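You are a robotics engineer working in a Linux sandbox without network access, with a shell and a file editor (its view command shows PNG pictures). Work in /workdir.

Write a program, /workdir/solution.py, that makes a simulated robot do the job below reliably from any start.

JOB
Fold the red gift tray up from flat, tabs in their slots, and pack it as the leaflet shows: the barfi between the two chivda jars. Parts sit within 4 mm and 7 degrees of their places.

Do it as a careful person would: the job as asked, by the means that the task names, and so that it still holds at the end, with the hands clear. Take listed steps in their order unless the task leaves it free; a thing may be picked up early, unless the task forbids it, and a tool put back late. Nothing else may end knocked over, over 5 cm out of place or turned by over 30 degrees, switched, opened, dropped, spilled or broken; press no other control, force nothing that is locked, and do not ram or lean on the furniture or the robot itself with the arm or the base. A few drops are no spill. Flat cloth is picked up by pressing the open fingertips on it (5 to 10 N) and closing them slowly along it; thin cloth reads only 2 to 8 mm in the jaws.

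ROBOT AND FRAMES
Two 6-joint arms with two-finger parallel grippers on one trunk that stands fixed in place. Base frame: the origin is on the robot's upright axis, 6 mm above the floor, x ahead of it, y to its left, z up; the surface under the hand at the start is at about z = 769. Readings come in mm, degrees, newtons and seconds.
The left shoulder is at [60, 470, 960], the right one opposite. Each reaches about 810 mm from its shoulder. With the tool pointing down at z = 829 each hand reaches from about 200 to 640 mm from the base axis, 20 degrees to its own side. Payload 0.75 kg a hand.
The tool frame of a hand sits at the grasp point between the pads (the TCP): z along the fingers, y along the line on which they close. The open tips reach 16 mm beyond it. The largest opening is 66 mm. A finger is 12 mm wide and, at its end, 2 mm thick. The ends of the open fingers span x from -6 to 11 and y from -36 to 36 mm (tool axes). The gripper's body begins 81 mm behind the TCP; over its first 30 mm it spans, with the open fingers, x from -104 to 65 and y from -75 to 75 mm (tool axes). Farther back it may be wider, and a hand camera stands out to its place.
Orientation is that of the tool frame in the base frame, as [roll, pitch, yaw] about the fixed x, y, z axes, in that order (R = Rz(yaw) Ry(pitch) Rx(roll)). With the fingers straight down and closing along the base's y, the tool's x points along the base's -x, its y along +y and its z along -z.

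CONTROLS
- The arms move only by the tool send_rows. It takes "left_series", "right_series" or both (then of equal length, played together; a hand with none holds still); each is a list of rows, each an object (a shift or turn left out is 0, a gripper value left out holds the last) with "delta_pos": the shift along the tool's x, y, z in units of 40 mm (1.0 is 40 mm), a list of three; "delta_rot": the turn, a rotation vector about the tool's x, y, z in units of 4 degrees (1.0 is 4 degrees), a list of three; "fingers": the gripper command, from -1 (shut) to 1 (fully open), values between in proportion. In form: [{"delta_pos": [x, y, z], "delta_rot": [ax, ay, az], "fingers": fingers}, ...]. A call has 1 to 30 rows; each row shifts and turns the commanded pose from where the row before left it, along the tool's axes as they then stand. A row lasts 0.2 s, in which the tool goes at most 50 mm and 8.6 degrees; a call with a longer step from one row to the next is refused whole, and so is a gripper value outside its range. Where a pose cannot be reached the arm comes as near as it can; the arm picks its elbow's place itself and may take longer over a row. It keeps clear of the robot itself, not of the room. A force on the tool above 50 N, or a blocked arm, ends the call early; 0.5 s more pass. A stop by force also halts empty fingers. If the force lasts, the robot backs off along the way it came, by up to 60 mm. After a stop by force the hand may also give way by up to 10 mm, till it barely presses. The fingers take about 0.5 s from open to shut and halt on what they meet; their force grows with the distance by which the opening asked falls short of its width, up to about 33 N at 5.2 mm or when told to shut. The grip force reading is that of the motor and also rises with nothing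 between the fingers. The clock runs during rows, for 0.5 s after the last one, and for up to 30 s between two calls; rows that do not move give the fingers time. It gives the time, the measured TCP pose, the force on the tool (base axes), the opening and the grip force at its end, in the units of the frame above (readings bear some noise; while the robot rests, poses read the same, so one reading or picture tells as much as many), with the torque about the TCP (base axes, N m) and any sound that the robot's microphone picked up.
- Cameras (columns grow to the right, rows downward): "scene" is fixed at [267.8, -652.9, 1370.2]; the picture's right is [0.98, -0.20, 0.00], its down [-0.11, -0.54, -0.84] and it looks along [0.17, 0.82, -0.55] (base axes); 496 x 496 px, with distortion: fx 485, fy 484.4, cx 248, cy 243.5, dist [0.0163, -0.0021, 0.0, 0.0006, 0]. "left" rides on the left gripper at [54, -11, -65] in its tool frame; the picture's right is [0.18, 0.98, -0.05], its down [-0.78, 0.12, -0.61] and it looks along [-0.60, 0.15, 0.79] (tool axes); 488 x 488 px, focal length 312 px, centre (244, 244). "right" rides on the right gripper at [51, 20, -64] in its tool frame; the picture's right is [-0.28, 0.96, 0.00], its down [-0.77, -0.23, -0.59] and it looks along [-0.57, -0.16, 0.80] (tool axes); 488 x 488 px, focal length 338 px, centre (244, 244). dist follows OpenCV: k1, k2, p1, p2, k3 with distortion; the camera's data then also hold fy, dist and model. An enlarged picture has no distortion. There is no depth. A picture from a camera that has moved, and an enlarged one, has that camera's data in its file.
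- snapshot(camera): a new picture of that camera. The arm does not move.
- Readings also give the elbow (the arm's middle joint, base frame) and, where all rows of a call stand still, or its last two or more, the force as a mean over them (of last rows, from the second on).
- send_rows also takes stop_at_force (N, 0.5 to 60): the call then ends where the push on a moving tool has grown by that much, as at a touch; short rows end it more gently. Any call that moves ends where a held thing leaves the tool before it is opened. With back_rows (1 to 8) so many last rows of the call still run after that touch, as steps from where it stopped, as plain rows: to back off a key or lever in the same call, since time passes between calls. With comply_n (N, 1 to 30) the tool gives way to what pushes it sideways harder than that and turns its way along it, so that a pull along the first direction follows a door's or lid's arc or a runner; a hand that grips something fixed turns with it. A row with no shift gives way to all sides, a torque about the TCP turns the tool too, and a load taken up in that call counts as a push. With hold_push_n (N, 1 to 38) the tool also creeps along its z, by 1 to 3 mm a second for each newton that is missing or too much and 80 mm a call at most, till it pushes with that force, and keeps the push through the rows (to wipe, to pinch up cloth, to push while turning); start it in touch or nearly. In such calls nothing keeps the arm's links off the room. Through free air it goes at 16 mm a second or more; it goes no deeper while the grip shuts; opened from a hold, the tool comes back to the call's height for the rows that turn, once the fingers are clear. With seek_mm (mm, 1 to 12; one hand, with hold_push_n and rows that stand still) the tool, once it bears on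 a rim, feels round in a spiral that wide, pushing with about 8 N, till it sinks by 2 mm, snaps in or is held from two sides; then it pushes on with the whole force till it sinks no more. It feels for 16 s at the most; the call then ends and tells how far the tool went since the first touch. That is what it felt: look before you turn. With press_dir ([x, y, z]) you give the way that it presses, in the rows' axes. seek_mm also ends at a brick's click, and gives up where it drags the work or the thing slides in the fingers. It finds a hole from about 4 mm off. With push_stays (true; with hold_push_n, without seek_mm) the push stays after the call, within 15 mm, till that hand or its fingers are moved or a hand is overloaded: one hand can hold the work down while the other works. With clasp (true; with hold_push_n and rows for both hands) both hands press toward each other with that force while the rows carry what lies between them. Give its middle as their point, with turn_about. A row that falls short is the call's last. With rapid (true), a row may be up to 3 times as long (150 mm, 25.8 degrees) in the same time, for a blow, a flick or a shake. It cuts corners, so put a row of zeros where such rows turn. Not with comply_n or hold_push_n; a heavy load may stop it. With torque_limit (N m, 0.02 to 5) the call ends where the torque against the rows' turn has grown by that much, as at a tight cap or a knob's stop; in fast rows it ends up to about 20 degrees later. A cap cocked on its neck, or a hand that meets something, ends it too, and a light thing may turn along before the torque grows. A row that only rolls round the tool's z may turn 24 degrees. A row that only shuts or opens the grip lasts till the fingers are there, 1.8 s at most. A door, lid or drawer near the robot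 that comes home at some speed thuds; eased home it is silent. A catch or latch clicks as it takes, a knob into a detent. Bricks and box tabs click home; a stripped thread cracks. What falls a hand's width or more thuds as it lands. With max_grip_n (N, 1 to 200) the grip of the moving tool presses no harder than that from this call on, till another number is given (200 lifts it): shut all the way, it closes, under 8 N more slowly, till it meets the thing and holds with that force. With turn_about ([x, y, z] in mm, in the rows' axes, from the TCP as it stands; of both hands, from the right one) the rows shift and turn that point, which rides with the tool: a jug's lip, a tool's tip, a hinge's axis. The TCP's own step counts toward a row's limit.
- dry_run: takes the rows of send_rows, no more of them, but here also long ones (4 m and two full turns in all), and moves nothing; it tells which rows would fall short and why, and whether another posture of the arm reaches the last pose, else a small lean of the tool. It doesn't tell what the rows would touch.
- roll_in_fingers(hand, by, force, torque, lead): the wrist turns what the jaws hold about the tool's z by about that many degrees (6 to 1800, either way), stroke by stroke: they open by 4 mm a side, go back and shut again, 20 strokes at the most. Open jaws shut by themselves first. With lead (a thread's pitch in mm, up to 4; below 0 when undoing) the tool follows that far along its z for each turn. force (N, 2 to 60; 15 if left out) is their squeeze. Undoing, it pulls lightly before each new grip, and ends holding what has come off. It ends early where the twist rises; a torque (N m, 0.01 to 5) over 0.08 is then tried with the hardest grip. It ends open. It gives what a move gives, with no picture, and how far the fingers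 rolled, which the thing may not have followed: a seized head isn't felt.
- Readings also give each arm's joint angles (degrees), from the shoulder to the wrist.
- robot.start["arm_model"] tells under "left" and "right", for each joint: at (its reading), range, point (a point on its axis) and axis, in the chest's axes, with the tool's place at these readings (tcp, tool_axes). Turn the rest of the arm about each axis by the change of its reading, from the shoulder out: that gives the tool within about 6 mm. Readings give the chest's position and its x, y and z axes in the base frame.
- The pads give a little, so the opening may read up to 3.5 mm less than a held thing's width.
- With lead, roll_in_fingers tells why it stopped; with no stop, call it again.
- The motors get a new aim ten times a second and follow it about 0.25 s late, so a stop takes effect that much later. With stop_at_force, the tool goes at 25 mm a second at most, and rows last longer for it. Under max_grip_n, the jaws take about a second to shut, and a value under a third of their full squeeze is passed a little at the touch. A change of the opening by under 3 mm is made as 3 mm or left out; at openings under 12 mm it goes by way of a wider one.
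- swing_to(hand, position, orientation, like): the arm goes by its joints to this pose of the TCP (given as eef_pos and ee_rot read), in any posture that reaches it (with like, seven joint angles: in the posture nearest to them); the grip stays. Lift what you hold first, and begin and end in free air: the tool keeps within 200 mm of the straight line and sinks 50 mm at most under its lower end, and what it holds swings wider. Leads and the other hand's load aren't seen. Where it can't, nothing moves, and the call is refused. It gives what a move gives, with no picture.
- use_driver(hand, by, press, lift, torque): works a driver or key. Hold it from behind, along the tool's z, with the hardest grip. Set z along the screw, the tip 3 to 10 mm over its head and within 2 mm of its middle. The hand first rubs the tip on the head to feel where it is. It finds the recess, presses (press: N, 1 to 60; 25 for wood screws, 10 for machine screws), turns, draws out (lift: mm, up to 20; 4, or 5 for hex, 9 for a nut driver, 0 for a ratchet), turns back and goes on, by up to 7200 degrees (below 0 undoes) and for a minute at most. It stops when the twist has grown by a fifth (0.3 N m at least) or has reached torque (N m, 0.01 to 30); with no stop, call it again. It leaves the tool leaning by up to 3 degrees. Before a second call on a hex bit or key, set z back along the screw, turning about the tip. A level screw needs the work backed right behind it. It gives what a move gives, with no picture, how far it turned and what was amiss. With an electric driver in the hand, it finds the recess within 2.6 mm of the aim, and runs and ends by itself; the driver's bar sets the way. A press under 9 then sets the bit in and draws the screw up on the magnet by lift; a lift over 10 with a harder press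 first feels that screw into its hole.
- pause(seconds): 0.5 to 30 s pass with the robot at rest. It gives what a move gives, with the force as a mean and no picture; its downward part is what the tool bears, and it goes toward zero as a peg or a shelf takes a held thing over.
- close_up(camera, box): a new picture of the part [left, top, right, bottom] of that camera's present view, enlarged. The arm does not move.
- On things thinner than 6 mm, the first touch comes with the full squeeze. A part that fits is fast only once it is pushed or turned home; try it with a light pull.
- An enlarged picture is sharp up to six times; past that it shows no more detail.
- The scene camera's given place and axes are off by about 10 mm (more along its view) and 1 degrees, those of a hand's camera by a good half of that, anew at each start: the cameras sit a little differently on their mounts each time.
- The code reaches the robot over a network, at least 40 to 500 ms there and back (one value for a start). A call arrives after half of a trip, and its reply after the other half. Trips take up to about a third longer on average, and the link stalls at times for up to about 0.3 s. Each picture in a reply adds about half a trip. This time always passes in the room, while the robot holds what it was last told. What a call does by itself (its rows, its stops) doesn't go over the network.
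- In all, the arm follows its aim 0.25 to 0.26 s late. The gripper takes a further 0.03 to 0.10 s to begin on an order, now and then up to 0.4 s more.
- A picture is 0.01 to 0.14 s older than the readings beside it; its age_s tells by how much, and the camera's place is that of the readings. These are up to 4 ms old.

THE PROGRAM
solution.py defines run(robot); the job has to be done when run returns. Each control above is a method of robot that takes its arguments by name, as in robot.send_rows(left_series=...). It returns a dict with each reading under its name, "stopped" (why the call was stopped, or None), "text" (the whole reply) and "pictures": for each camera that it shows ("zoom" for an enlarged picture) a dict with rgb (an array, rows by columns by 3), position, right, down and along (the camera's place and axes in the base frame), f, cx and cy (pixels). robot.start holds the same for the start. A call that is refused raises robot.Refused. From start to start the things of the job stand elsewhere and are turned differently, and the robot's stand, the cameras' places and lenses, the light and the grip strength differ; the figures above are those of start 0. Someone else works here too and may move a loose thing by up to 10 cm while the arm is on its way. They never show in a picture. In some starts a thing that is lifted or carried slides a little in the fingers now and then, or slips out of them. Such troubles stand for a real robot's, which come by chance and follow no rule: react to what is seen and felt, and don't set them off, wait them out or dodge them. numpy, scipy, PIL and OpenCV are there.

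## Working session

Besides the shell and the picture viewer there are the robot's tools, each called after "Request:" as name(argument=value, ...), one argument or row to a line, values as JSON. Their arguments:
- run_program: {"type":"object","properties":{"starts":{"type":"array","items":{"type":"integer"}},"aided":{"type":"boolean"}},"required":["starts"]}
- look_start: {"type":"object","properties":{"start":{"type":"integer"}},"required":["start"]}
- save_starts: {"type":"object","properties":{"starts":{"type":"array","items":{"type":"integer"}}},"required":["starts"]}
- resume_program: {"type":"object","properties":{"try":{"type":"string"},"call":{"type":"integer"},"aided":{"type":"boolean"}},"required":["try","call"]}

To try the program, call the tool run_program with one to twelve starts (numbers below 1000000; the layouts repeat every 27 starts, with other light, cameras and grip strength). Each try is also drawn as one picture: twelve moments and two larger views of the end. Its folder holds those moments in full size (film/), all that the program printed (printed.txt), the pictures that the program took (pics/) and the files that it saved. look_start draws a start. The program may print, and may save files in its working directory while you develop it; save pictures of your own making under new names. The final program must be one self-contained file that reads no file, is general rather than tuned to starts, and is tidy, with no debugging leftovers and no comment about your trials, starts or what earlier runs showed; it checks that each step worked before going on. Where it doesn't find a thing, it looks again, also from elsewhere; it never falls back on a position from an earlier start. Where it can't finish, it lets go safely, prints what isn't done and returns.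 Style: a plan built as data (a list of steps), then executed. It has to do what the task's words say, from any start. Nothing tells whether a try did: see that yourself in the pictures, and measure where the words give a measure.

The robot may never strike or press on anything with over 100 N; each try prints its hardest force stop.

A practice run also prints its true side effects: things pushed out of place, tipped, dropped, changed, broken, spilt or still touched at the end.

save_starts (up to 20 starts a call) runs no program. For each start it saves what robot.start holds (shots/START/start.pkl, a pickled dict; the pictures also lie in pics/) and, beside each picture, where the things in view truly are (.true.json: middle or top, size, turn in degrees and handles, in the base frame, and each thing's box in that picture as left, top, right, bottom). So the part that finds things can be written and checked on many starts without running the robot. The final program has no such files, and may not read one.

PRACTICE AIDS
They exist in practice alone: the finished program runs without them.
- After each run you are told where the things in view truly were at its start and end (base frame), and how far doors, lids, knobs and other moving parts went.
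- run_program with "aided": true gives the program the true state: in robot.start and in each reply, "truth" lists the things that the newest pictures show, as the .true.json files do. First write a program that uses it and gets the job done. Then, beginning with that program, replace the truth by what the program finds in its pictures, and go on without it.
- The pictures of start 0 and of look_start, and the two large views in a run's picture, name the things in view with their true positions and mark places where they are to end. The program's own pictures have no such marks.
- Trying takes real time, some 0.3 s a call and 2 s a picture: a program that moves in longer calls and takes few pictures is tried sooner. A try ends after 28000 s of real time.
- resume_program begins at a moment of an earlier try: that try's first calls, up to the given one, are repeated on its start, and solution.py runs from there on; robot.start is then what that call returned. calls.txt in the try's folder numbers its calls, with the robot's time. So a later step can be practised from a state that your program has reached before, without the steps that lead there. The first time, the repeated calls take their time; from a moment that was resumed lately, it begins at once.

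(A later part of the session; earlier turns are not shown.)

View /workdir/pics/m1.png

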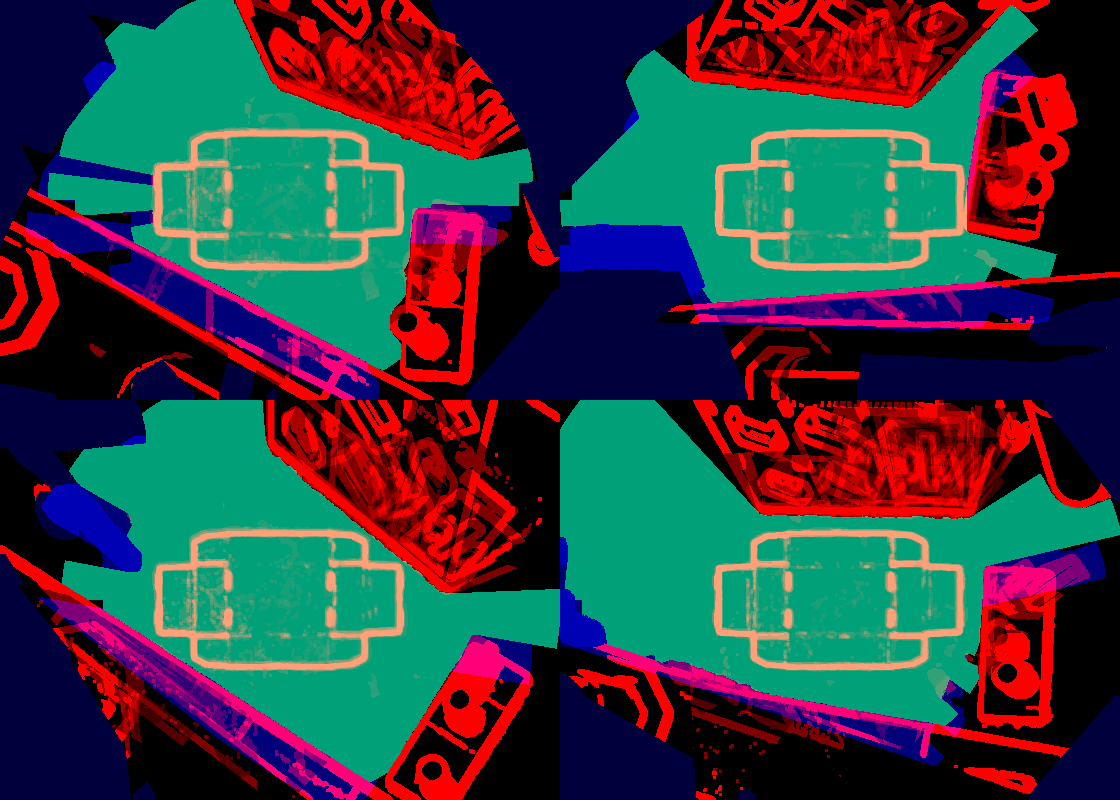

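```bash
cd /workdir && ls && cat src/a_geom.py && cat src/b_arm.py
```

```text
exp
last.sh
lib.py
mk.sh
mont.py
old
pics
runs
shots
solution.py
src
start0
summ.py
t1.py
t2.py
t3.py
t4.py
t5.py
t6.py
import math
import cv2
import numpy as np
from scipy.ndimage import map_coordinates
from scipy.optimize import least_squares
from scipy.spatial.transform import Rotation

X, Y, Z = np.eye(3)
SIDE = {"left": 1.0, "right": -1.0}


def unit(v):
    v = np.asarray(v, float)
    return v / np.linalg.norm(v)


def rotvec(v):
    return cv2.Rodrigues(np.asarray(v, float))[0]


def turn(axis, degrees):
    return rotvec(unit(axis) * math.radians(degrees))


def log_rot(R):
    return Rotation.from_matrix(R).as_rotvec()


def pose(R=None, p=(0, 0, 0)):
    T = np.eye(4)
    if R is not None:
        T[:3, :3] = R
    T[:3, 3] = p
    return T


def inv(T):
    return pose(T[:3, :3].T, -T[:3, :3].T @ T[:3, 3])


def apply(T, points):
    return np.asarray(points, float) @ T[:3, :3].T + T[:3, 3]


def about(point, axis, degrees):
    R = turn(axis, degrees)
    return pose(R, np.asarray(point, float) - R @ point)


def facing(z, y):
    """Tool axes with the fingers along z, closing as nearly as can be along y."""
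    z = unit(z)
    x = unit(np.cross(y, z))
    return np.column_stack([x, np.cross(z, x), z])


def gap(A, B):
    """Distance and angle between two poses."""
    return np.linalg.norm(A[:3, 3] - B[:3, 3]), math.degrees(np.linalg.norm(log_rot(A[:3, :3].T @ B[:3, :3])))


def blend(A, B, t):
    return pose(A[:3, :3] @ rotvec(t * log_rot(A[:3, :3].T @ B[:3, :3])), A[:3, 3] + t * (B[:3, 3] - A[:3, 3]))


def small(x):
    """The pose made of a shift in mm and a rotation vector in degrees."""
    return pose(rotvec(np.radians(x[3:6])), x[:3])


def level(x, y, z, yaw):
    return pose(turn(Z, yaw), (x, y, z))


def heading(v):
    return math.degrees(math.atan2(v[1], v[0]))


def ray(degrees):
    return np.array([math.cos(math.radians(degrees)), math.sin(math.radians(degrees))])


def span(start, end, step):
    """Even steps from start to end, without the start."""
    return np.linspace(start, end, int(abs(end - start) / step) + 2)[1:]


def raised(T, by):
    return pose(None, by * Z) @ T


def at_tip(R, point, finger=0, width=0.0):
    """The tool pose that puts the tip of one finger (-1 or 1; 0 is midway) at a point."""
    return pose(R, np.asarray(point, float) - R @ (3, finger * width / 2, 16))


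class Chain:
    """Kinematics of one arm, from the model that the robot gives."""

    def __init__(self, start, hand):
        m = start["arm_model"][hand]
        used = [i for i, a in enumerate(m["axis"]) if np.any(a)]
        chest = np.array(start["chest position"])
        self.used = used
        self.at = np.array(m["at"])[used]
        self.range = np.array(m["range"])[used]
        self.points = np.array(m["point"])[used] + chest
        self.axes = np.array(m["axis"])[used]
        self.home = pose(Rotation.from_matrix(np.array(m["tool_axes"]).T).as_matrix(), m["tcp"] + chest)
        self.shoulder = self.points[1]
        self.sign = np.sign(self.axes[0][2])
        upper = self.points[2] - self.shoulder
        self.upper = np.linalg.norm(upper)
        self.crook = math.acos(upper[2] / self.upper) * np.sign(np.cross(Z, upper) @ self.axes[1]) - math.radians(self.at[1])
        self.fore = np.linalg.norm(self.points[4] - self.points[2])
        self.hand = np.linalg.norm(self.home[:3, 3] - self.points[4])

    def forward(self, q):
        """The tool's pose, and the joints' points and axes, at the joint angles q."""
        T, points, axes = np.eye(4), [], []
        for p, a, d in zip(self.points, self.axes, np.asarray(q) - self.at):
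            points.append(apply(T, p))
            axes.append(T[:3, :3] @ a)
            T = T @ about(p, a, d)
        return T @ self.home, np.array(points), np.array(axes)

    def stretch(self, T):
        return np.linalg.norm(T[:3, 3] - self.hand * T[:3, 2] - self.shoulder) / (self.upper + self.fore)

    def solve(self, T):
        """Joint angles for a pose, elbow up and wrist unflipped; None where it is too far."""
        w = T[:3, 3] - self.hand * T[:3, 2] - self.shoulder
        d = np.linalg.norm(w)
        if not 120 < d < self.upper + self.fore - 1:
            return None
        waist = math.atan2(w[1], w[0])
        line = math.acos(w[2] / d)
        upper = line - math.acos((self.upper ** 2 + d * d - self.fore ** 2) / (2 * self.upper * d))
        fore = line + math.acos((self.fore ** 2 + d * d - self.upper ** 2) / (2 * self.fore * d))
        R = (rotvec(Z * waist) @ rotvec(Y * fore)).T @ T[:3, :3]
        s = self.sign
        flip = 1.0 if R[0, 2] > 0 or R[2, 2] < 0.85 else -1.0
        return np.degrees([s * waist, upper - self.crook, fore - upper + self.crook, s * math.atan2(flip * R[1, 2], flip * R[0, 2]),
                           flip * math.acos(np.clip(R[2, 2], -1, 1)), s * math.atan2(flip * R[2, 1], -flip * R[2, 0])])

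    def loads(self, q):
        """The torques of the arm's own weight on its joints, and those of one newton at the tool."""
        T, points, axes = self.forward(q)
        weight = np.zeros(6)
        for p, kg, n in ((points[1:3].mean(0), 0.8, 2), (points[[2, 4]].mean(0), 0.95, 3), (apply(T, [-15, 0, -120]), 0.85, 6)):
            weight[:n] += kg * 9.81e-3 * (np.cross(p - points, -Z) * axes).sum(1)[:n]
        return weight, np.cross(axes, T[:3, 3] - points) / 1000


# ---------------------------------------------------------------- the arms

OPEN = 66.0
PLATE_EDGE = 170.0  # how far ahead the plate reaches on which the arms stand
GIVE = np.array([0.7, 0.18, 0.2, 2.0, 0.8, 5.0])  # degrees that each joint yields to one N m
# A joint rests off its command by: its load, a constant, its friction, and friction that grows with the load.
LAG = np.array([[0, 0, 0.3, 0], [0.14, 0, 0.25, 0.065], [0.15, 0, 0.55, 0], [1.3, 0, 0.25, 0], [0, 0, 0.3, 0], [5, 0, 0.45, 0]])
LAG_DOUBT = np.array([[0.01, 0.1, 0.3, 0.01], [0.1, 0.1, 0.2, 0.04], [0.1, 0.1, 0.3, 0.04], [0.6, 0.1, 0.3, 0.2], [0.5, 0.1, 0.3, 0.2], [2, 0.1, 0.4, 0.5]])


class Trouble(Exception):
    """A step did not go as it should."""


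class Link:
    """Calls the robot, and keeps its newest readings and the count of clicks heard."""

    def __init__(self, robot):
        self.robot, self.last, self.clicks = robot, robot.start, 0

    def call(self, control, **arguments):
        try:
            reply = getattr(self.robot, control)(**arguments)
        except self.robot.Refused as why:
            raise Trouble(f"{control} was refused: {why}") from None
        if "left_eef_pos" in reply:
            self.last = reply
        self.clicks += str(reply.get("heard")).count("click")
        return reply


class Arm:
    """Moves a hand through true poses: it makes up for the joints' offsets, sag and friction.

    A waypoint is a pose, or a tuple of pose, opening and, if wanted, the force to press with."""

    def __init__(self, link, hand):
        self.link, self.hand, self.chain = link, hand, Chain(link.last, hand)
        self.given_mount = inv(self.read()) @ camera_pose(link.last["pictures"][hand])
        self.errors = np.zeros(15)  # of the six joints, the camera's place and turn, and the place of the arm's foot
        self.lag, self.rests = LAG.copy(), []
        self.sent = self.aim = self.read()
        self.way, self.push, self.bias = np.zeros(6), np.zeros(3), np.zeros(3)
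        self.width = self.opening()

    def reading(self, name):
        return self.link.last[f"{self.hand}_{name}"]

    def read(self):
        return pose(Rotation.from_euler("xyz", self.reading("ee_rot"), degrees=True).as_matrix(), self.reading("eef_pos"))

    def joints(self):
        return np.array(self.reading("joint angles"))[self.chain.used]

    def opening(self):
        return self.reading("grip_width")

    def true(self, read, q, errors):
        return pose(None, errors[12:15]) @ self.chain.forward(q + errors[:6])[0] @ inv(self.chain.forward(q)[0]) @ read

    def now(self):
        return self.true(self.read(), self.joints(), self.errors)

    def mount(self):
        return self.given_mount @ small(self.errors[6:12])

    def tip(self, finger=0):
        return apply(self.now(), (3, finger * self.opening() / 2, 16))

    def solve(self, T):
        """The true joint angles for a true pose, or None."""
        q = self.chain.solve(pose(None, -self.errors[12:]) @ T)
        return q if q is not None and np.all(q > self.chain.range[:, 0]) and np.all(q < self.chain.range[:, 1]) else None

    def stretch(self, T):
        return self.chain.stretch(pose(None, -self.errors[12:]) @ T)

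    def reaches(self, *path, stretch=0.98):
        """Whether the arm can go through these poses with room in every joint."""
        q = [self.solve(T) if self.stretch(T) < stretch else None for T in path]
        if any(k is None for k in q):
            return False
        return np.all(q > self.chain.range[:, 0] + 7) and np.all(q < self.chain.range[:, 1] - 7) and np.all(np.abs(np.diff(q, axis=0)) < 120)

    def balls(self, T, width):
        """Centres and radii of balls that cover the hand and the arm with the tool at T."""
        hand = [(1, s * (width / 2 + 0.22 * d), 16 - d, 7 + 0.2 * d) for s in (-1, 1) for d in (4, 12, 21, 31, 43, 57, 73)]
        hand += [(0, y, -100, 30) for y in (-52, 0, 52)] + [(0, 0, z, 42) for z in (-135, -175, -215)]
        hand = np.array(hand + [(-78, 0, -105, 35), (-45, 0, -130, 25), (*self.given_mount[:3, 3], 15)])
        centres, radii, q = apply(T, hand[:, :3]), hand[:, 3], self.solve(T)
        if q is None:
            return centres, radii
        p = self.chain.forward(q)[1] + self.errors[12:]
        return np.vstack([centres, np.linspace(p[1], p[2], 7), np.linspace(p[2], p[4], 7)]), np.r_[radii, np.full(14, 50)]

    def leaning(self, point, lean, roll=0.0, aside=0.0):
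        """Tool axes with the fingers down, tipped away from the shoulder by lean and to its left by aside."""
        return turn(Z, heading(point - self.chain.shoulder)) @ turn(X, aside) @ turn(Y, -lean) @ facing(-Z, Y) @ turn(Z, roll)

    def _terms(self, weight):
        return np.column_stack([weight, np.ones(6), -self.way, -self.way * np.abs(weight)])

    def _command(self, q, push):
        weight, lever = self.chain.loads(q)
        return q - self.errors[:6] - (self.lag * self._terms(weight)).sum(1) + GIVE * (lever @ push)

    def _solve(self, T):
        q = self.solve(pose(None, self.bias) @ T)
        if q is None:
            raise Trouble(f"the {self.hand} hand does not reach there")
        return q

    def _learn(self, command, moved):
        """Refit the lag of the joints with where they have now come to rest in free air."""
        self.rests.append((self._terms(self.chain.loads(command)[0]) * moved[:, None], self.joints() - command))
        for j in range(6):
            A, b = np.array([r[0][j] for r in self.rests]), np.array([r[1][j] for r in self.rests])
            self.lag[j] = LAG[j] + np.linalg.solve(A.T @ A + np.diag((0.1 / LAG_DOUBT[j]) ** 2), A.T @ np.clip(b - A @ LAG[j], -2, 2))

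    def swing(self, T):
        """Go to a pose by the joints, through free air."""
        self.bias, self.push = np.zeros(3), np.zeros(3)
        q = self._solve(T)
        change = q - self.joints() - self.errors[:6]
        self.way = np.sign(change)
        command = self._command(q, self.push)
        S = self.chain.forward(command)[0]
        reply = self.link.call("swing_to", hand=self.hand, position=S[:3, 3].tolist(), like=np.insert(command, 2, 0).tolist(),
                               orientation=Rotation.from_matrix(S[:3, :3]).as_euler("xyz", degrees=True).tolist())
        self.sent, self.aim = S, T
        self._check(reply)
        self._learn(command, np.abs(change) > 2)

    def go(self, *path, step=20.0, swivel=6.0, wait=0, grip=None):
        """Go straight through waypoints, by at most step mm and swivel degrees a row; grip limits the squeeze."""
        rows, sent, aim, width, push = [], self.sent, self.aim, self.width, self.push
        last = self.solve(pose(None, self.bias) @ aim)
        for point in path:
            T, w, F = (*point, np.zeros(3))[:3] if isinstance(point, tuple) else (point, width, np.zeros(3))
            for t in span(0, 1, 1 / max(1e-3, *np.divide(gap(aim, T), (step, swivel)))):
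                q = self._solve(blend(aim, T, t))
                if last is not None:
                    self.way = np.clip(self.way + (q - last) / 0.15, -1, 1)
                last, first, S = q, sent, self.chain.forward(self._command(q, push + t * (F - push)))[0]
                for part in span(0, 1, 1 / max(1e-3, *np.divide(gap(first, S), (48, 8.3)))):
                    D = inv(sent) @ blend(first, S, part)
                    sent = blend(first, S, part)
                    rows.append({"delta_pos": (D[:3, 3] / 40).tolist(), "delta_rot": (np.degrees(log_rot(D[:3, :3])) / 4).tolist(),
                                 "fingers": float(np.clip(2 * (width + t * (w - width)) / OPEN - 1, -1, 1))})
                sent = S
            aim, width, push = T, w, np.asarray(F, float)
        self.sent, self.aim, self.width, self.push = sent, aim, width, push
        rows += [{}] * wait
        for i in range(0, len(rows), 30):
            self._check(self.link.call("send_rows", **{self.hand + "_series": rows[i:i + 30]}, **({"max_grip_n": grip} if grip else {})))

    def _check(self, reply):
        """After a stop or a shortfall the robot holds the pose that it has got to."""
        why = reply.get("stopped") or next((key for key in reply if "out of reach" in key), None)
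        if why:
            self.sent, self.aim, self.width = self.read(), self.now(), self.opening()
            self.bias, self.push = np.zeros(3), np.zeros(3)
            raise Trouble(f"the {self.hand} hand was stopped: {why}")

    def trim(self, within=0.8):
        """Take out what is left of the position's error, in free air."""
        for _ in range(3):
            error = self.aim[:3, 3] - self.now()[:3, 3]
            if not within < np.linalg.norm(error) < 12:
                return
            self.bias = self.bias + 0.8 * error
            target, self.aim = self.aim, pose(None, -0.8 * error) @ self.aim
            self.go(target, wait=1)

    def grip(self, width, force=None, wait=2):
        self.go((self.aim, width, self.push), wait=wait, grip=force)

    def rise(self, height):
        """Lift the fingertips to this height, drawing the hand in where its reach ends."""
        T = raised(self.aim, max(0.0, height - self.tip()[2]))
        while self.stretch(T) > 0.98:
            T = pose(None, 5 * unit((self.chain.shoulder - T[:3, 3]) * (1, 1, 0))) @ T
        self.go(T, step=15)
```

```bash
cd /workdir && cat src/c_see.py src/d_tray.py
```

```text
# ---------------------------------------------------------------- pictures

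def camera_pose(picture):
    axes = np.column_stack([picture["right"], picture["down"], picture["along"]])
    return pose(Rotation.from_matrix(axes).as_matrix(), picture["position"])


def tint(rgb, colour):
    """How strongly each pixel has this colour, and which pixels have it."""
    r, g, b = cv2.split(cv2.GaussianBlur(rgb.astype(np.float32), (0, 0), 0.8))
    if colour == "red":
        strength = (r - g) / (r + g + 20)
        return strength, (strength > 0.2) & (b < 0.8 * r) & (g - b < 0.6 * (r - g))
    if colour == "purple":
        strength = (b - g) / (b + g + 20)
        return strength, (strength > 0.16) & (b > r) & (r > 0.9 * g)
    strength = (np.minimum(r, g) - b) / (g + b + 20)
    return strength, (strength > 0.27) & (r > 0.95 * g) & (g > 0.62 * r)


class View:
    """A picture without distortion, its camera's true pose, and the pixels that the robot may hide."""

    def __init__(self, picture, camera, balls):
        self.rgb, self.camera = picture["rgb"], camera
        self.f, self.centre = picture["f"], np.array([picture["cx"], picture["cy"]], float)
        self.free = np.ones(self.rgb.shape[:2], np.uint8)
        if picture.get("dist") is not None:
            K = np.array([[self.f, 0, self.centre[0]], [0, picture["fy"], self.centre[1]], [0, 0, 1]])
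            square = np.array([K[0], [0, self.f, self.centre[1]], K[2]])
            self.rgb, self.free = (cv2.undistort(a, K, np.array(picture["dist"], float), None, square) for a in (self.rgb, self.free))
        rim = np.array([ray(a) for a in range(0, 360, 30)])
        for c, r in zip(apply(inv(camera), balls[0]), balls[1] + 3):
            if c[2] > r:
                disc = c + r * rim @ facing(c, Y)[:, :2].T
                cv2.fillConvexPoly(self.free, np.int32(np.clip(disc[:, :2] / disc[:, 2:] * self.f + self.centre, -5000, 5000)), 0)

    def project(self, points):
        c = apply(inv(self.camera), points)
        return c[..., :2] / np.maximum(c[..., 2:], 20) * self.f + self.centre

    def on_plane(self, pixels, z):
        d = np.column_stack([(pixels - self.centre) / self.f, np.ones(len(pixels))]) @ self.camera[:3, :3].T
        return self.camera[:3, 3] + d * ((z - self.camera[2, 3]) / np.minimum(d[:, 2:], -0.05))

    def patches(self, colour):
        """The patches of one colour, holes filled, the largest first."""
        self.strength, mask = tint(self.rgb, colour)
        mask = cv2.morphologyEx(np.uint8(mask), cv2.MORPH_OPEN, np.ones((2, 2)))
        mask = cv2.morphologyEx(mask, cv2.MORPH_CLOSE, np.ones((7, 7)))
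        outlines = sorted(cv2.findContours(mask, cv2.RETR_EXTERNAL, cv2.CHAIN_APPROX_NONE)[0], key=cv2.contourArea, reverse=True)
        return [cv2.drawContours(np.zeros_like(mask), [c], 0, 1, -1) for c in outlines[:12] if cv2.contourArea(c) > 40]

    def take(self, mask):
        """Take this mask as the thing to be fitted, and find its border to a part of a pixel."""
        self.coarse = cv2.resize(mask * 255, None, fx=0.5, fy=0.5, interpolation=cv2.INTER_AREA) > 127
        self.counts = self.free[::2, ::2][:self.coarse.shape[0], :self.coarse.shape[1]] > 0
        usable = cv2.erode(self.free, np.ones((9, 9)), borderValue=0)
        p = np.vstack([np.zeros((0, 2), int)] + [c[::3, 0] for c in cv2.findContours(mask, cv2.RETR_EXTERNAL, cv2.CHAIN_APPROX_NONE)[0]])
        p = p[usable[p[:, 1], p[:, 0]] > 0]
        inward = np.dstack(np.gradient(cv2.GaussianBlur(np.float32(mask), (0, 0), 2))[::-1])[p[:, 1], p[:, 0]]
        inward /= np.linalg.norm(inward, axis=1, keepdims=True) + 1e-9
        s = np.arange(-3.5, 3.1, 0.5)
        line = p[:, None] + s[:, None] * inward[:, None]
        rise = np.maximum(np.diff(map_coordinates(self.strength, [line[..., 1], line[..., 0]], order=1), axis=1), 0) ** 2 + 1e-12
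        self.border = p + inward * (rise @ (s[1:] - 0.25) / rise.sum(1))[:, None]

    def outlines(self, solids):
        corners = np.split(self.project(np.vstack(solids)), np.cumsum([len(s) for s in solids])[:-1])
        return [c[cv2.convexHull(np.float32(c), returnPoints=False)[:, 0]] for c in corners]

    def drawn(self, solids):
        mask = np.zeros(self.coarse.shape, np.uint8)
        for outline in self.outlines(solids):
            cv2.fillConvexPoly(mask, np.int32(outline * 8 - 4), 1, shift=4)
        return mask > 0

    def mismatch(self, solids):
        """The area in which these convex solids and the mask differ, as a share of the mask."""
        return np.count_nonzero((self.drawn(solids) != self.coarse) & self.counts) / (np.count_nonzero(self.coarse & self.counts) + 10)

    def misses(self, solids):
        """By how many pixels each point of the border lies outside these convex solids."""
        result = np.full(len(self.border), 1e3)
        for corners in self.outlines(solids):
            normals = (np.roll(corners, -1, 0) - corners)[:, ::-1] * (1, -1)
            normals /= np.linalg.norm(normals, axis=1, keepdims=True) + 1e-12
            result = np.minimum(result, (normals @ self.border.T - (corners * normals).sum(1)[:, None]).max(0))
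        return result


def descend(cost, x, steps, rounds=4):
    """Lower a cost one number at a time, in ever smaller steps."""
    x, best = np.array(x, float), cost(x)
    for scale in 0.5 ** np.arange(rounds):
        for _ in range(12):
            before = best
            for i in np.nonzero(steps)[0]:
                for sign in (1, -1):
                    trial = x.copy()
                    trial[i] += sign * scale * steps[i]
                    value = cost(trial)
                    if value < best:
                        x, best = trial, value
                        break
            if best == before:
                break
    return x, best


def fit(views, shape, doubt, starts=None):
    """The numbers x for which the solids shape(x) match the views, each expected within its doubt of 0.

    Also gives the share of the border that is explained, and the fit's Jacobian."""
    doubt = np.asarray(doubt, float)
    loose = doubt > 0

    def rough(x):
        solids = shape(x)
        return np.mean([v.mismatch(solids) for v in views]) + 0.001 * np.sum(np.log1p((x[loose] / doubt[loose]) ** 2))

    def misses(y):
        x[loose] = y
        solids = shape(x)
        return np.concatenate([v.misses(solids) for v in views])

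    def residuals(y, scale):
        e = misses(y) / scale
        return np.r_[e / np.sqrt(1 + e * e / 4), 3 * y / doubt[loose]]

    x = min((descend(rough, s, doubt) for s in starts or [np.zeros(len(doubt))]), key=lambda found: found[1])[0]
    for scale in (2.5, 0.7):
        result = least_squares(residuals, x[loose], args=(scale,), x_scale=doubt[loose], max_nfev=25, ftol=1e-4)
    return x, np.mean(np.r_[np.abs(misses(result.x)) < 2, np.zeros(3)]), result.jac


# ---------------------------------------------------------------- the tray

# In the tray's own axes x runs along it, toward the end that is being folded, and z is 0 on the table.
CARD = 3.0
HALF_WIDTH, WALL = 69.0, 63.0
EAR_CREASE = 104.9
END_CREASES = (108.3, 171.3, 178.2)
FLAP_END = 239.1


def plate(half):
    """The corners of both faces of a piece of card."""
    return np.array([[(x, y, z) for x, y in half] for z in (0, CARD)], float)


def mirrored(half):
    return plate(half + [(x, -y) for x, y in half])


FLOOR = mirrored([(-108.3, 69), (108.3, 69)])
LONG_WALL = plate([(-104.9, 69), (104.9, 69), (104.9, 131.9), (-104.9, 131.9)])
EAR = plate([(104.9, 129.9), (144.9, 127.2), (169.7, 113.9), (169.7, 76.2), (165.7, 72.2), (104.9, 72.2)])
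END = [mirrored([(108.3, 68.7), (113, 70.4), (171.8, 70.4)]), mirrored([(171.3, 66.5), (178.2, 66.3)]),
       mirrored([(178.2, 66.3), (FLAP_END, 63.4)])]
# Places in Tray.angles, by side (the sign of y) and end (the sign of x).
WALLS = {1: 0, -1: 1}
EARS = {(1, 1): 2, (1, -1): 3, (-1, 1): 4, (-1, -1): 5}
ENDS = {1: [6, 7, 8], -1: [9, 10, 11]}


class Tray:
    """Where the tray lies, and how far each of its creases is folded."""

    def __init__(self, place, angles=None):
        self.place, self.angles = place, np.zeros(12) if angles is None else np.array(angles, float)

    def at(self, x, y, z=0.0):
        return apply(self.place, (x, y, z))

    def reversed(self):
        """The same tray, with its axes turned toward the other end."""
        return Tray(self.place @ level(0, 0, 0, 180), self.angles[[1, 0, 5, 4, 3, 2, 9, 10, 11, 6, 7, 8]])

    def parts(self):
        """Each piece of card, with the pose that takes it from the flat blank to where it is."""
        yield self.place, FLOOR
        for side, i in WALLS.items():
            wall = about((0, HALF_WIDTH, CARD / 2), X, self.angles[i])
            yield self.place @ np.diag([1, side, 1, 1]) @ wall, LONG_WALL
            for end in ENDS:
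                yield self.place @ np.diag([end, side, 1, 1]) @ wall @ about((EAR_CREASE, 0, CARD / 2), -Y, self.angles[EARS[end, side]]), EAR
        for end, creases in ENDS.items():
            T = self.place @ np.diag([end, 1, 1, 1])
            for x, i, faces in zip(END_CREASES, creases, END):
                T = T @ about((x, 0, CARD / 2), -Y, self.angles[i])
                yield T, faces

    def solids(self, eye):
        """What looks red from the eye: the near face of each piece, and of the outer end walls their edges too."""
        return [apply(T, np.vstack(faces) if faces is END[0] else faces[int((eye - T[:3, 3]) @ T[:3, 2] > 0)]) for T, faces in self.parts()]

    def corners(self):
        return np.vstack([apply(T, np.vstack(faces)) for T, faces in self.parts()])


def take_red(view, tray):
    """Take the red patches of a view that can belong to the tray, and not the leaflet's drawings."""
    patches = view.patches("red")
    if not patches:
        raise Trouble("the tray is not in view")
    expected = np.zeros_like(patches[0])
    for outline in view.outlines(tray.solids(view.camera[:3, 3])):
        cv2.fillConvexPoly(expected, np.int32(outline), 1)
    view.take(sum(p for p in patches if p.sum() > 0.4 * patches[0].sum() or (p & expected).sum() > 0.8 * p.sum()))


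def sight_blank(view, place, shift, tilt):
    """The flat blank's pose as this view has it, in all six numbers, and the weights of their errors."""
    take_red(view, Tray(place))
    middle = view.on_plane(2 * np.argwhere(view.coarse).mean(0)[None, ::-1], place[2, 3])[0]
    pivot = inv(place) @ pose(place[:3, :3], middle)

    def moved(x):
        return place @ pivot @ small(x) @ inv(pivot)

    x, explained, jacobian = fit([view], lambda x: Tray(moved(x)).solids(view.camera[:3, 3]), [shift] * 3 + [tilt] * 3)
    spread = 4 * np.linalg.inv(jacobian.T @ jacobian) + np.diag([0.3, 0.3, 0.4, 0.08, 0.08, 0.08]) ** 2
    return moved(x), pivot, np.linalg.cholesky(np.linalg.inv(spread)).T, explained


def guess_blank(view):
    """A first pose of the blank, from the size and the long axis of the largest red patch."""
    patches = view.patches("red")
    if not patches:
        raise Trouble("no red tray is in view")
    pixels = cv2.findContours(patches[0], cv2.RETR_EXTERNAL, cv2.CHAIN_APPROX_NONE)[0][0][:, 0]
    eye, z = view.camera[2, 3], view.camera[2, 3] - 700
    area = sum(cv2.contourArea(cv2.convexHull(np.float32(s[:, :2]))) for s in Tray(np.eye(4)).solids(Z))
    z = eye - (eye - z) * math.sqrt(area / cv2.contourArea(np.float32(view.on_plane(pixels, z)[:, :2])))
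    m = cv2.moments(np.float32(view.on_plane(pixels, z)[:, :2]))
    return level(m["m10"] / m["m00"], m["m01"] / m["m00"], z, heading((m["mu20"] - m["mu02"], 2 * m["mu11"])) / 2 % 180)


class TableMap:
    """The bare table round the blank: as far out from it as the views agree on no edge."""

    CELL = 2.0
    HALF = np.array([560.0, 400.0])

    def __init__(self):
        x, y = np.meshgrid(*(np.arange(-h, h, self.CELL) for h in self.HALF))
        self.grid = np.dstack([x, y, 0 * x])
        self.edges, self.looks = np.zeros(x.shape, np.uint8), np.zeros(x.shape, np.uint8)

    def add(self, view, blank):
        """Count the edges in a view in which the flat blank has this pose."""
        points = apply(blank, self.grid)
        pixels = np.float32(view.project(points))
        flat = np.log(cv2.remap(cv2.GaussianBlur(np.float32(view.rgb), (0, 0), 0.7), pixels, None, cv2.INTER_LINEAR) + 20)
        step = np.hypot(*np.gradient(cv2.GaussianBlur(flat, (0, 0), 0.8), axis=(0, 1))).max(2)
        steep = np.linalg.norm(points - view.camera[:3, 3], axis=2) < 2.4 * (view.camera[2, 3] - blank[2, 3])
        known = cv2.erode(cv2.remap(view.free, pixels, None, cv2.INTER_NEAREST), np.ones((11, 11))) & steep
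        self.edges += cv2.dilate(np.uint8(step > 0.03), np.ones((3, 3))) & known
        self.looks += known

    def finish(self, blank):
        self.blank = blank
        covered = np.zeros(self.looks.shape, np.uint8)
        for solid in Tray(np.eye(4)).solids(Z):
            cv2.fillConvexPoly(covered, cv2.convexHull(np.int32((solid[:, :2] + self.HALF) / self.CELL)), 1)
        bare = np.uint8(self.edges < 0.45 * self.looks) | cv2.dilate(covered, np.ones((15, 15)))
        middle, flags = tuple(self.HALF / self.CELL), cv2.INTER_NEAREST | cv2.WARP_FILL_OUTLIERS
        rays = np.minimum.accumulate(cv2.warpPolar(bare, (700, 1440), middle, 350, flags), axis=1)
        rays = cv2.morphologyEx(rays, cv2.MORPH_OPEN, np.ones((25, 1)))
        bare = cv2.warpPolar(rays, bare.shape[::-1], middle, 350, flags | cv2.WARP_INVERSE_MAP)
        self.bare = self._distances(bare)
        # Card may also pass over the table's front edge, as far as the robot's own plate.
        toward_robot = -blank[0, :2] * 90 / self.CELL
        beyond = cv2.warpAffine(bare, np.column_stack([np.eye(2), toward_robot]), bare.shape[::-1], flags=cv2.INTER_NEAREST)
        self.airy = self._distances(bare | beyond & (apply(blank, self.grid)[..., 0] > PLATE_EDGE))
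        self.grid = None

    def _distances(self, mask):
        return np.float16(self.CELL * (cv2.distanceTransform(mask, cv2.DIST_L2, 5) - cv2.distanceTransform(1 - mask, cv2.DIST_L2, 5)))

    def room(self, points, overhang=False):
        """How far the nearest of these points is from the end of the bare table."""
        p = (apply(inv(self.blank), np.atleast_2d(points))[:, :2] + self.HALF) / self.CELL
        p = np.int32(np.clip(p, 0, np.array(self.bare.shape[::-1]) - 1))
        return float((self.airy if overhang else self.bare)[p[:, 1], p[:, 0]].min())
```

```bash
cd /workdir && cat src/e_cell.py src/dev.py src/model.py exp/e1.py lib.py mk.sh last.sh mont.py summ.py
```

```text
# ---------------------------------------------------------------- the workplace

# How far off Arm.errors may be, and then the blank's place and turn. All places are reckoned from the left arm's foot.
DOUBT = {"left": np.array([0.01, 0.2, 0.2, 3, 3, 3, 6, 6, 6, 0.5, 0.5, 0.5, 0.01, 0.01, 0.01, 30, 30, 30, 2]),
         "right": np.array([1.5, 0.2, 0.2, 3, 3, 3, 6, 6, 6, 0.5, 0.5, 0.5, 15, 15, 1.5, 0.01, 0.01, 0.01, 0.01])}
# Views of the blank for calibration: where along it, and the tool's lean, roll and lean aside.
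CALIBRATION = {
    "left": [(60, 0, 0, 0), (60, 15, 80, 0), (90, 25, 160, 0), (-110, 45, 160, 10), (-20, 15, -160, -20), (20, 20, -80, 20),
             (130, -25, -60, -15), (-90, 0, 0, 0)],
    "right": [(-130, 10, 0, 0), (-150, 35, 60, -20), (-150, 60, 150, 0), (-150, 35, -60, 20), (-170, 0, 10, 0)]}


class Cell:
    """What is known of the workplace: the arms, the tray, and how the cameras truly sit."""

    def __init__(self, robot):
        self.link = Link(robot)
        self.left, self.right = (Arm(self.link, hand) for hand in SIDE)
        self.scene_picture = robot.start["pictures"]["scene"]
        self.scene_fix = np.eye(4)
        self.tray = None

    @property
    def table(self):
        return self.tray.place[2, 3]

    def balls(self):
        return [np.concatenate(part) for part in zip(*(arm.balls(arm.now(), arm.opening()) for arm in (self.left, self.right)))]

    def scene_view(self, around=None):
        """A new picture of the scene camera, enlarged around these points if any are given."""
        if around is None:
            picture = self.link.call("snapshot", camera="scene")["pictures"]["scene"]
        else:
            pixels = self.old_scene_view().project(around)
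            size = self.scene_picture["rgb"].shape[0] - 1
            half = min(size / 2, max(40, np.ptp(pixels, axis=0).max() / 2 + 15))
            middle = np.clip((pixels.min(0) + pixels.max(0)) / 2, half, size - half)
            picture = self.link.call("close_up", camera="scene", box=np.r_[middle - half, middle + half].round().tolist())["pictures"]["zoom"]
        return View(picture, self.scene_fix @ camera_pose(picture), self.balls())

    def old_scene_view(self):
        return View(self.scene_picture, self.scene_fix @ camera_pose(self.scene_picture), self.balls())

    def hand_view(self, arm):
        picture = self.link.call("snapshot", camera=arm.hand)["pictures"][arm.hand]
        read = camera_pose(picture) @ inv(arm.given_mount)
        view = View(picture, arm.true(read, arm.joints(), arm.errors) @ arm.mount(), self.balls())
        view.read, view.joints = read, arm.joints()
        return view

    def park(self, arm):
        """Put an arm where it hides least of the table from the scene camera."""
        eye, side = np.array(self.scene_picture["position"]), SIDE[arm.hand]
        sights = np.array([unit((x, y, 770) - eye) for x in range(220, 740, 40) for y in range(-380, 620, 40)])

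        def hidden(T):
            centres, radii = arm.balls(T, OPEN)
            off = np.linalg.norm(np.cross(sights[:, None], centres - eye), axis=2) - radii
            return np.count_nonzero(off.min(1) < 20) + np.linalg.norm(T[:3, 3] - (250, 350 * side, 1020)) / 50

        spots = [np.array([x, y * side, 1020.0]) for x in (120, 200, 280) for y in (170, 280, 400, 520, 620)]
        poses = [pose(arm.leaning(p, 0), p) for p in spots]
        arm.swing(min((T for T in poses if arm.reaches(T)), key=hidden))


def viewpoint(arm, R, target, distance):
    """The tool pose with axes R from which the hand camera has the target just above the fingers."""
    mount = arm.mount()
    return pose(R, target - R @ apply(mount, distance * unit((0, -0.15, 1))))


def find_blank(cell):
    for arm in (cell.right, cell.left):
        cell.park(arm)
    cell.scene_fix = np.eye(4)
    guess = guess_blank(cell.scene_view())
    seen, _, _, explained = sight_blank(cell.scene_view(Tray(guess).corners()), guess, 20, 2)
    if explained < 0.75:
        raise Trouble("the flat tray was not made out")
    cell.blank_in_scene = seen
    cell.tray = Tray(level(*seen[:3, 3], heading(seen[:3, 0])))


def calibrate(cell, arm):
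    """Find the offsets of an arm's joints and camera from views of the blank. The left arm also fixes where that lies."""
    sightings, first, x = [], cell.tray.place, np.zeros(19)
    doubt = DOUBT[arm.hand]

    def residuals(x):
        result = [x / doubt]
        for view, seen, pivot, weights in sightings:
            camera = arm.true(view.read, view.joints, x) @ arm.given_mount @ small(x[6:12])
            D = inv(seen @ pivot) @ view.camera @ inv(camera) @ first @ level(*x[15:]) @ pivot
            result.append(weights @ np.r_[D[:3, 3], np.degrees(log_rot(D[:3, :3]))])
        return np.concatenate(result)

    for along, lean, roll, aside in CALIBRATION[arm.hand]:
        target = cell.tray.at(along, 0)
        poses = (viewpoint(arm, arm.leaning(target, lean + more, roll, aside), target, 290) for more in range(0, 45, 5))
        T = next((T for T in poses if arm.reaches(T, stretch=0.96) and T[2, 3] > cell.table + 110), None)
        if T is None:
            continue
        arm.swing(T)
        view = cell.hand_view(arm)
        seen, pivot, weights, explained = sight_blank(view, cell.tray.place, 20, 4)
        if explained > 0.75:
            sightings.append((view, seen, pivot, weights))
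            x = least_squares(residuals, x, x_scale=doubt, loss="soft_l1", f_scale=3).x
            arm.errors = x[:15]
            cell.tray = Tray(first @ level(*x[15:]))
    cell.scene_fix = cell.tray.place @ inv(cell.blank_in_scene)
    cell.park(arm)
    cell.residual = np.sqrt(np.mean(residuals(x)[19:] ** 2)), len(sightings)


# ---- development harness
import pickle
np.set_printoptions(suppress=True,linewidth=200,precision=2)
LOG=[]; TRUTH={}; CELL=[]
def _note(r):
    if 'truth' in r and any(t['name']=='chivda jar' for t in r['truth']): TRUTH['jars']={'all':[t for t in r['truth'] if t['name']=='chivda jar']}
    for t in r.get('truth',[]): TRUTH[t['name'].replace('gift tray ','')]=t
_call=Link.call
def _logged(s,control,**kw):
    r=_call(s,control,**kw); _note(r); s.n=getattr(s,'n',0)+1
    if r.get('stopped'): print('  STOPPED',r['stopped'])
    if r.get('heard'): print('  HEARD',r['heard'])
    if control in('snapshot','close_up'):
        p=list(r['pictures'].values())[0]
        LOG.append(dict(n=s.n,cam=kw['camera'],pic={k:v for k,v in p.items() if k!='rgb'},last={k:v for k,v in s.last.items() if k not in('pictures','text','truth')},truth=dict(TRUTH),state=state(CELL[0]) if CELL else None))
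    return r
Link.call=_logged
def state(c):
    d={k:v for k,v in c.__dict__.items() if k not in('link','left','right','scene_picture','tray')}
    d['tray']=c.tray and (c.tray.place,c.tray.angles)
    for a in (c.left,c.right): d[a.hand]={k:v for k,v in a.__dict__.items() if k not in('link','chain')}; d[a.hand]['chain']=dict(a.chain.__dict__)
    return pickle.dumps(d)
def finish():
    pickle.dump(LOG,open('log.pkl','wb')); print(' '*2500)
MODEL={'arm_model': {'left': {'at': [52.34, 19.0, 0.0, 75.03, 0.06, 87.24, 51.96], 'range': [[-175.0, 175.0], [-104.0, 70.0], [0.0, 0.0], [2.0, 178.0], [-175.0, 175.0], [-105.0, 126.0], [-175.0, 175.0]], 'point': [[60.0, 470.0, -48.1], [60.0, 470.0, 0.0], [60.0, 470.0, 0.0], [154.1, 348.1, 264.3], [276.0, 190.2, 250.2], [336.9, 111.2, 243.1], [335.4, 113.0, 138.4]], 'axis': [[0.0, 0.0, -1.0], [0.7916, 0.611, 0.0], [0.0, 0.0, 0.0], [0.7916, 0.611, 0.0], [-0.6095, 0.7897, 0.0704], [0.7916, 0.6111, -0.0011], [0.0145, -0.017, 0.9998]], 'slides': [False, False, False, False, False, False, False], 'tcp': [334.1, 114.6, 43.4], 'tool_axes': [[-0.9999, 0.0056, 0.0138], [0.0058, 0.9998, 0.017], [-0.0137, 0.017, -0.9998]]}, 'right': {'at': [60.0, 12.37, 0.0, 69.48, 0.12, 99.51, 59.7], 'range': [[-175.0, 175.0], [-104.0, 70.0], [0.0, 0.0], [2.0, 178.0], [-175.0, 175.0], [-105.0, 126.0], [-175.0, 175.0]], 'point': [[60.0, -470.0, -48.0], [60.0, -470.0, 0.0], [60.0, -470.0, 0.0], [121.2, -364.0, 280.3], [220.2, -192.5, 308.6], [269.7, -106.8, 322.8], [268.2, -108.8, 218.1]], 'axis': [[0.0, 0.0, 1.0], [-0.8661, 0.4999, 0.0], [0.0, 0.0, 0.0], [-0.8661, 0.4999, 0.0], [0.4949, 0.8573, 0.1418], [-0.8662, 0.4997, 0.0021], [-0.0136, -0.0195, -0.9997]], 'slides': [False, False, False, False, False, False, False], 'tcp': [267.0, -110.7, 123.1], 'tool_axes':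 [[-0.9999, -0.0047, 0.0129], [-0.0049, 0.9998, -0.0194], [-0.0128, -0.0195, -0.9997]]}}, 'chest position': [-0.1, -0.0, 960.1]}
def run(robot):
    c=Cell(robot); CELL.append(c)
    try:
        find_blank(c); print(c.tray.place[:3,3])
        for a in (c.left,c.right):
            calibrate(c,a); print(a.hand,a.errors,c.residual,c.tray.place[:3,3],heading(c.tray.place[:3,0])-180); print(a.lag.T)
        t=TRUTH['leaflet']; c.scene_view(apply(level(*t['centre'],t['yaw']),[(60,-110,-130),(190,-110,-130),(60,-40,-40),(190,-40,-40)]))
        for p in [TRUTH['barfi pack']['centre']]+[t['centre'] for t in TRUTH['jars']['all']][:1]:
            p=np.array(p); c.right.swing(viewpoint(c.right,c.right.leaning(p,0),p,200)); c.hand_view(c.right)
        c.park(c.right); c.scene_view([TRUTH['barfi pack']['centre']]+[t['centre'] for t in TRUTH['jars']['all']])
    except Exception as e:
        import traceback; print(traceback.format_exc())
    finish()
import glob,pickle,time,os,sys
for f in sorted(glob.glob('/workdir/src/[a-z]_*.py')): exec(compile(open(f).read(),f,'exec'))
np.set_printoptions(suppress=True,linewidth=200,precision=2)
from summ import things
class Fake:
    def __init__(s,n): s.start=pickle.load(open(f'/workdir/shots/{n}/start.pkl','rb'))
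def overlay(v,solids=(),k=1):
    im=cv2.resize(v.rgb[...,::-1].copy(),None,fx=k,fy=k,interpolation=cv2.INTER_CUBIC); fr=cv2.resize(v.free,None,fx=k,fy=k)
    im[fr==0]=im[fr==0]*0.7+(70,0,0)
    if len(solids):
        for o in v.outlines(solids): cv2.polylines(im,[np.int32(((o+.5)*k-.5)*16)],True,(0,255,255),1,cv2.LINE_AA,4)
        for p,e in zip(v.border,v.misses(solids)): cv2.circle(im,tuple(np.int32((p+.5)*k)),1,(0,255,0) if abs(e)<2 else (255,0,255),-1)
    return im
def sheet(ims,cols,size=400,name='/workdir/pics/m1.png'):
    ims=[cv2.resize(i,(size,size*i.shape[0]//i.shape[1]),interpolation=cv2.INTER_AREA) for i in ims]; ims+=[ims[0]*0]*(-len(ims)%cols)
    cv2.imwrite(name,np.vstack([np.hstack(ims[i:i+cols]) for i in range(0,len(ims),cols)]))
class Obj: pass
def load(run,start=None):
    d=glob.glob(f'/workdir/runs/{run:03d}_start{"*" if start is None else start}')[0]
    log=pickle.load(open(d+'/log.pkl','rb')); fs=sorted((f for f in glob.glob(d+'/pics/*.png') if '/000_' not in f),key=lambda f:int(f.split('/')[-1].split('_')[0]))
    for l,f in zip(log,fs[-len(log):]): l['file']=f
    return log
def cell_of(l,st=None):
    d=pickle.loads((st or l)['state']); c=Cell.__new__(Cell); c.link=Obj(); c.link.last=l['last']
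    for h in SIDE:
        a=Arm.__new__(Arm); a.__dict__.update(d.pop(h)); ch=Chain.__new__(Chain); ch.__dict__.update(a.chain); a.chain=ch; a.link=c.link; setattr(c,h,a)
    c.__dict__.update(d); c.tray=c.tray and Tray(*c.tray); return c
def view_of(l,c=None):
    c=c or cell_of(l); c.link.last=l['last']; p=dict(l['pic'],rgb=cv2.imread(l['file'])[...,::-1].copy())
    if l['cam']=='scene': return View(p,c.scene_fix@camera_pose(p),c.balls())
    c.link.call=lambda *a,**k:{'pictures':{l['cam']:p}}
    return c.hand_view(getattr(c,l['cam']))
cd /workdir; cat src/[a-z]_*.py src/dev.py exp/$1.py > solution.py
cd /workdir; D=$(ls -d runs/* | tail -1); echo $D; sed 's/  */ /g' $D/printed.txt; rm -f pics/m1.png; python3 mont.py pics/m1.png ${1:-4} ${2:-400} $(ls $D/pics/*.png | grep -v /000 | grep -v "${3:-zzz}") 2>/dev/null
import sys
from PIL import Image
out=sys.argv[1]; cols=int(sys.argv[2]); size=int(sys.argv[3]); fs=sys.argv[4:]
rows=(len(fs)+cols-1)//cols
W=Image.new('RGB',(size*cols,size*rows))
from PIL import ImageDraw
for i,f in enumerate(fs):
    im=Image.open(f).convert('RGB'); s=size/max(im.size); im=im.resize((int(im.size[0]*s),int(im.size[1]*s)),Image.LANCZOS)
    ImageDraw.Draw(im).text((3,3),f.split('/')[-1],fill=(255,255,0))
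    W.paste(im,(size*(i%cols),size*(i//cols)))
W.save(out)
import json,sys,glob,numpy as np
def things(s):
    d={}
    for c in ['scene','left','right']:
        for t in json.load(open(f'shots/{s}/pics/000_{c}.true.json'))['things']:
            k=t['name']
            if k=='chivda jar': k+=str(t['centre'][0])
            d[k]=t
    return d
if __name__=='__main__':
  for s in sorted(int(x.split('/')[1]) for x in glob.glob('shots/*')):
    d=things(s)
    print('==',s)
    for k,t in d.items():
        if 'size' in t: print('  ',k,t.get('centre'),t['size'],t['yaw'],t['foot_top_z'])
```

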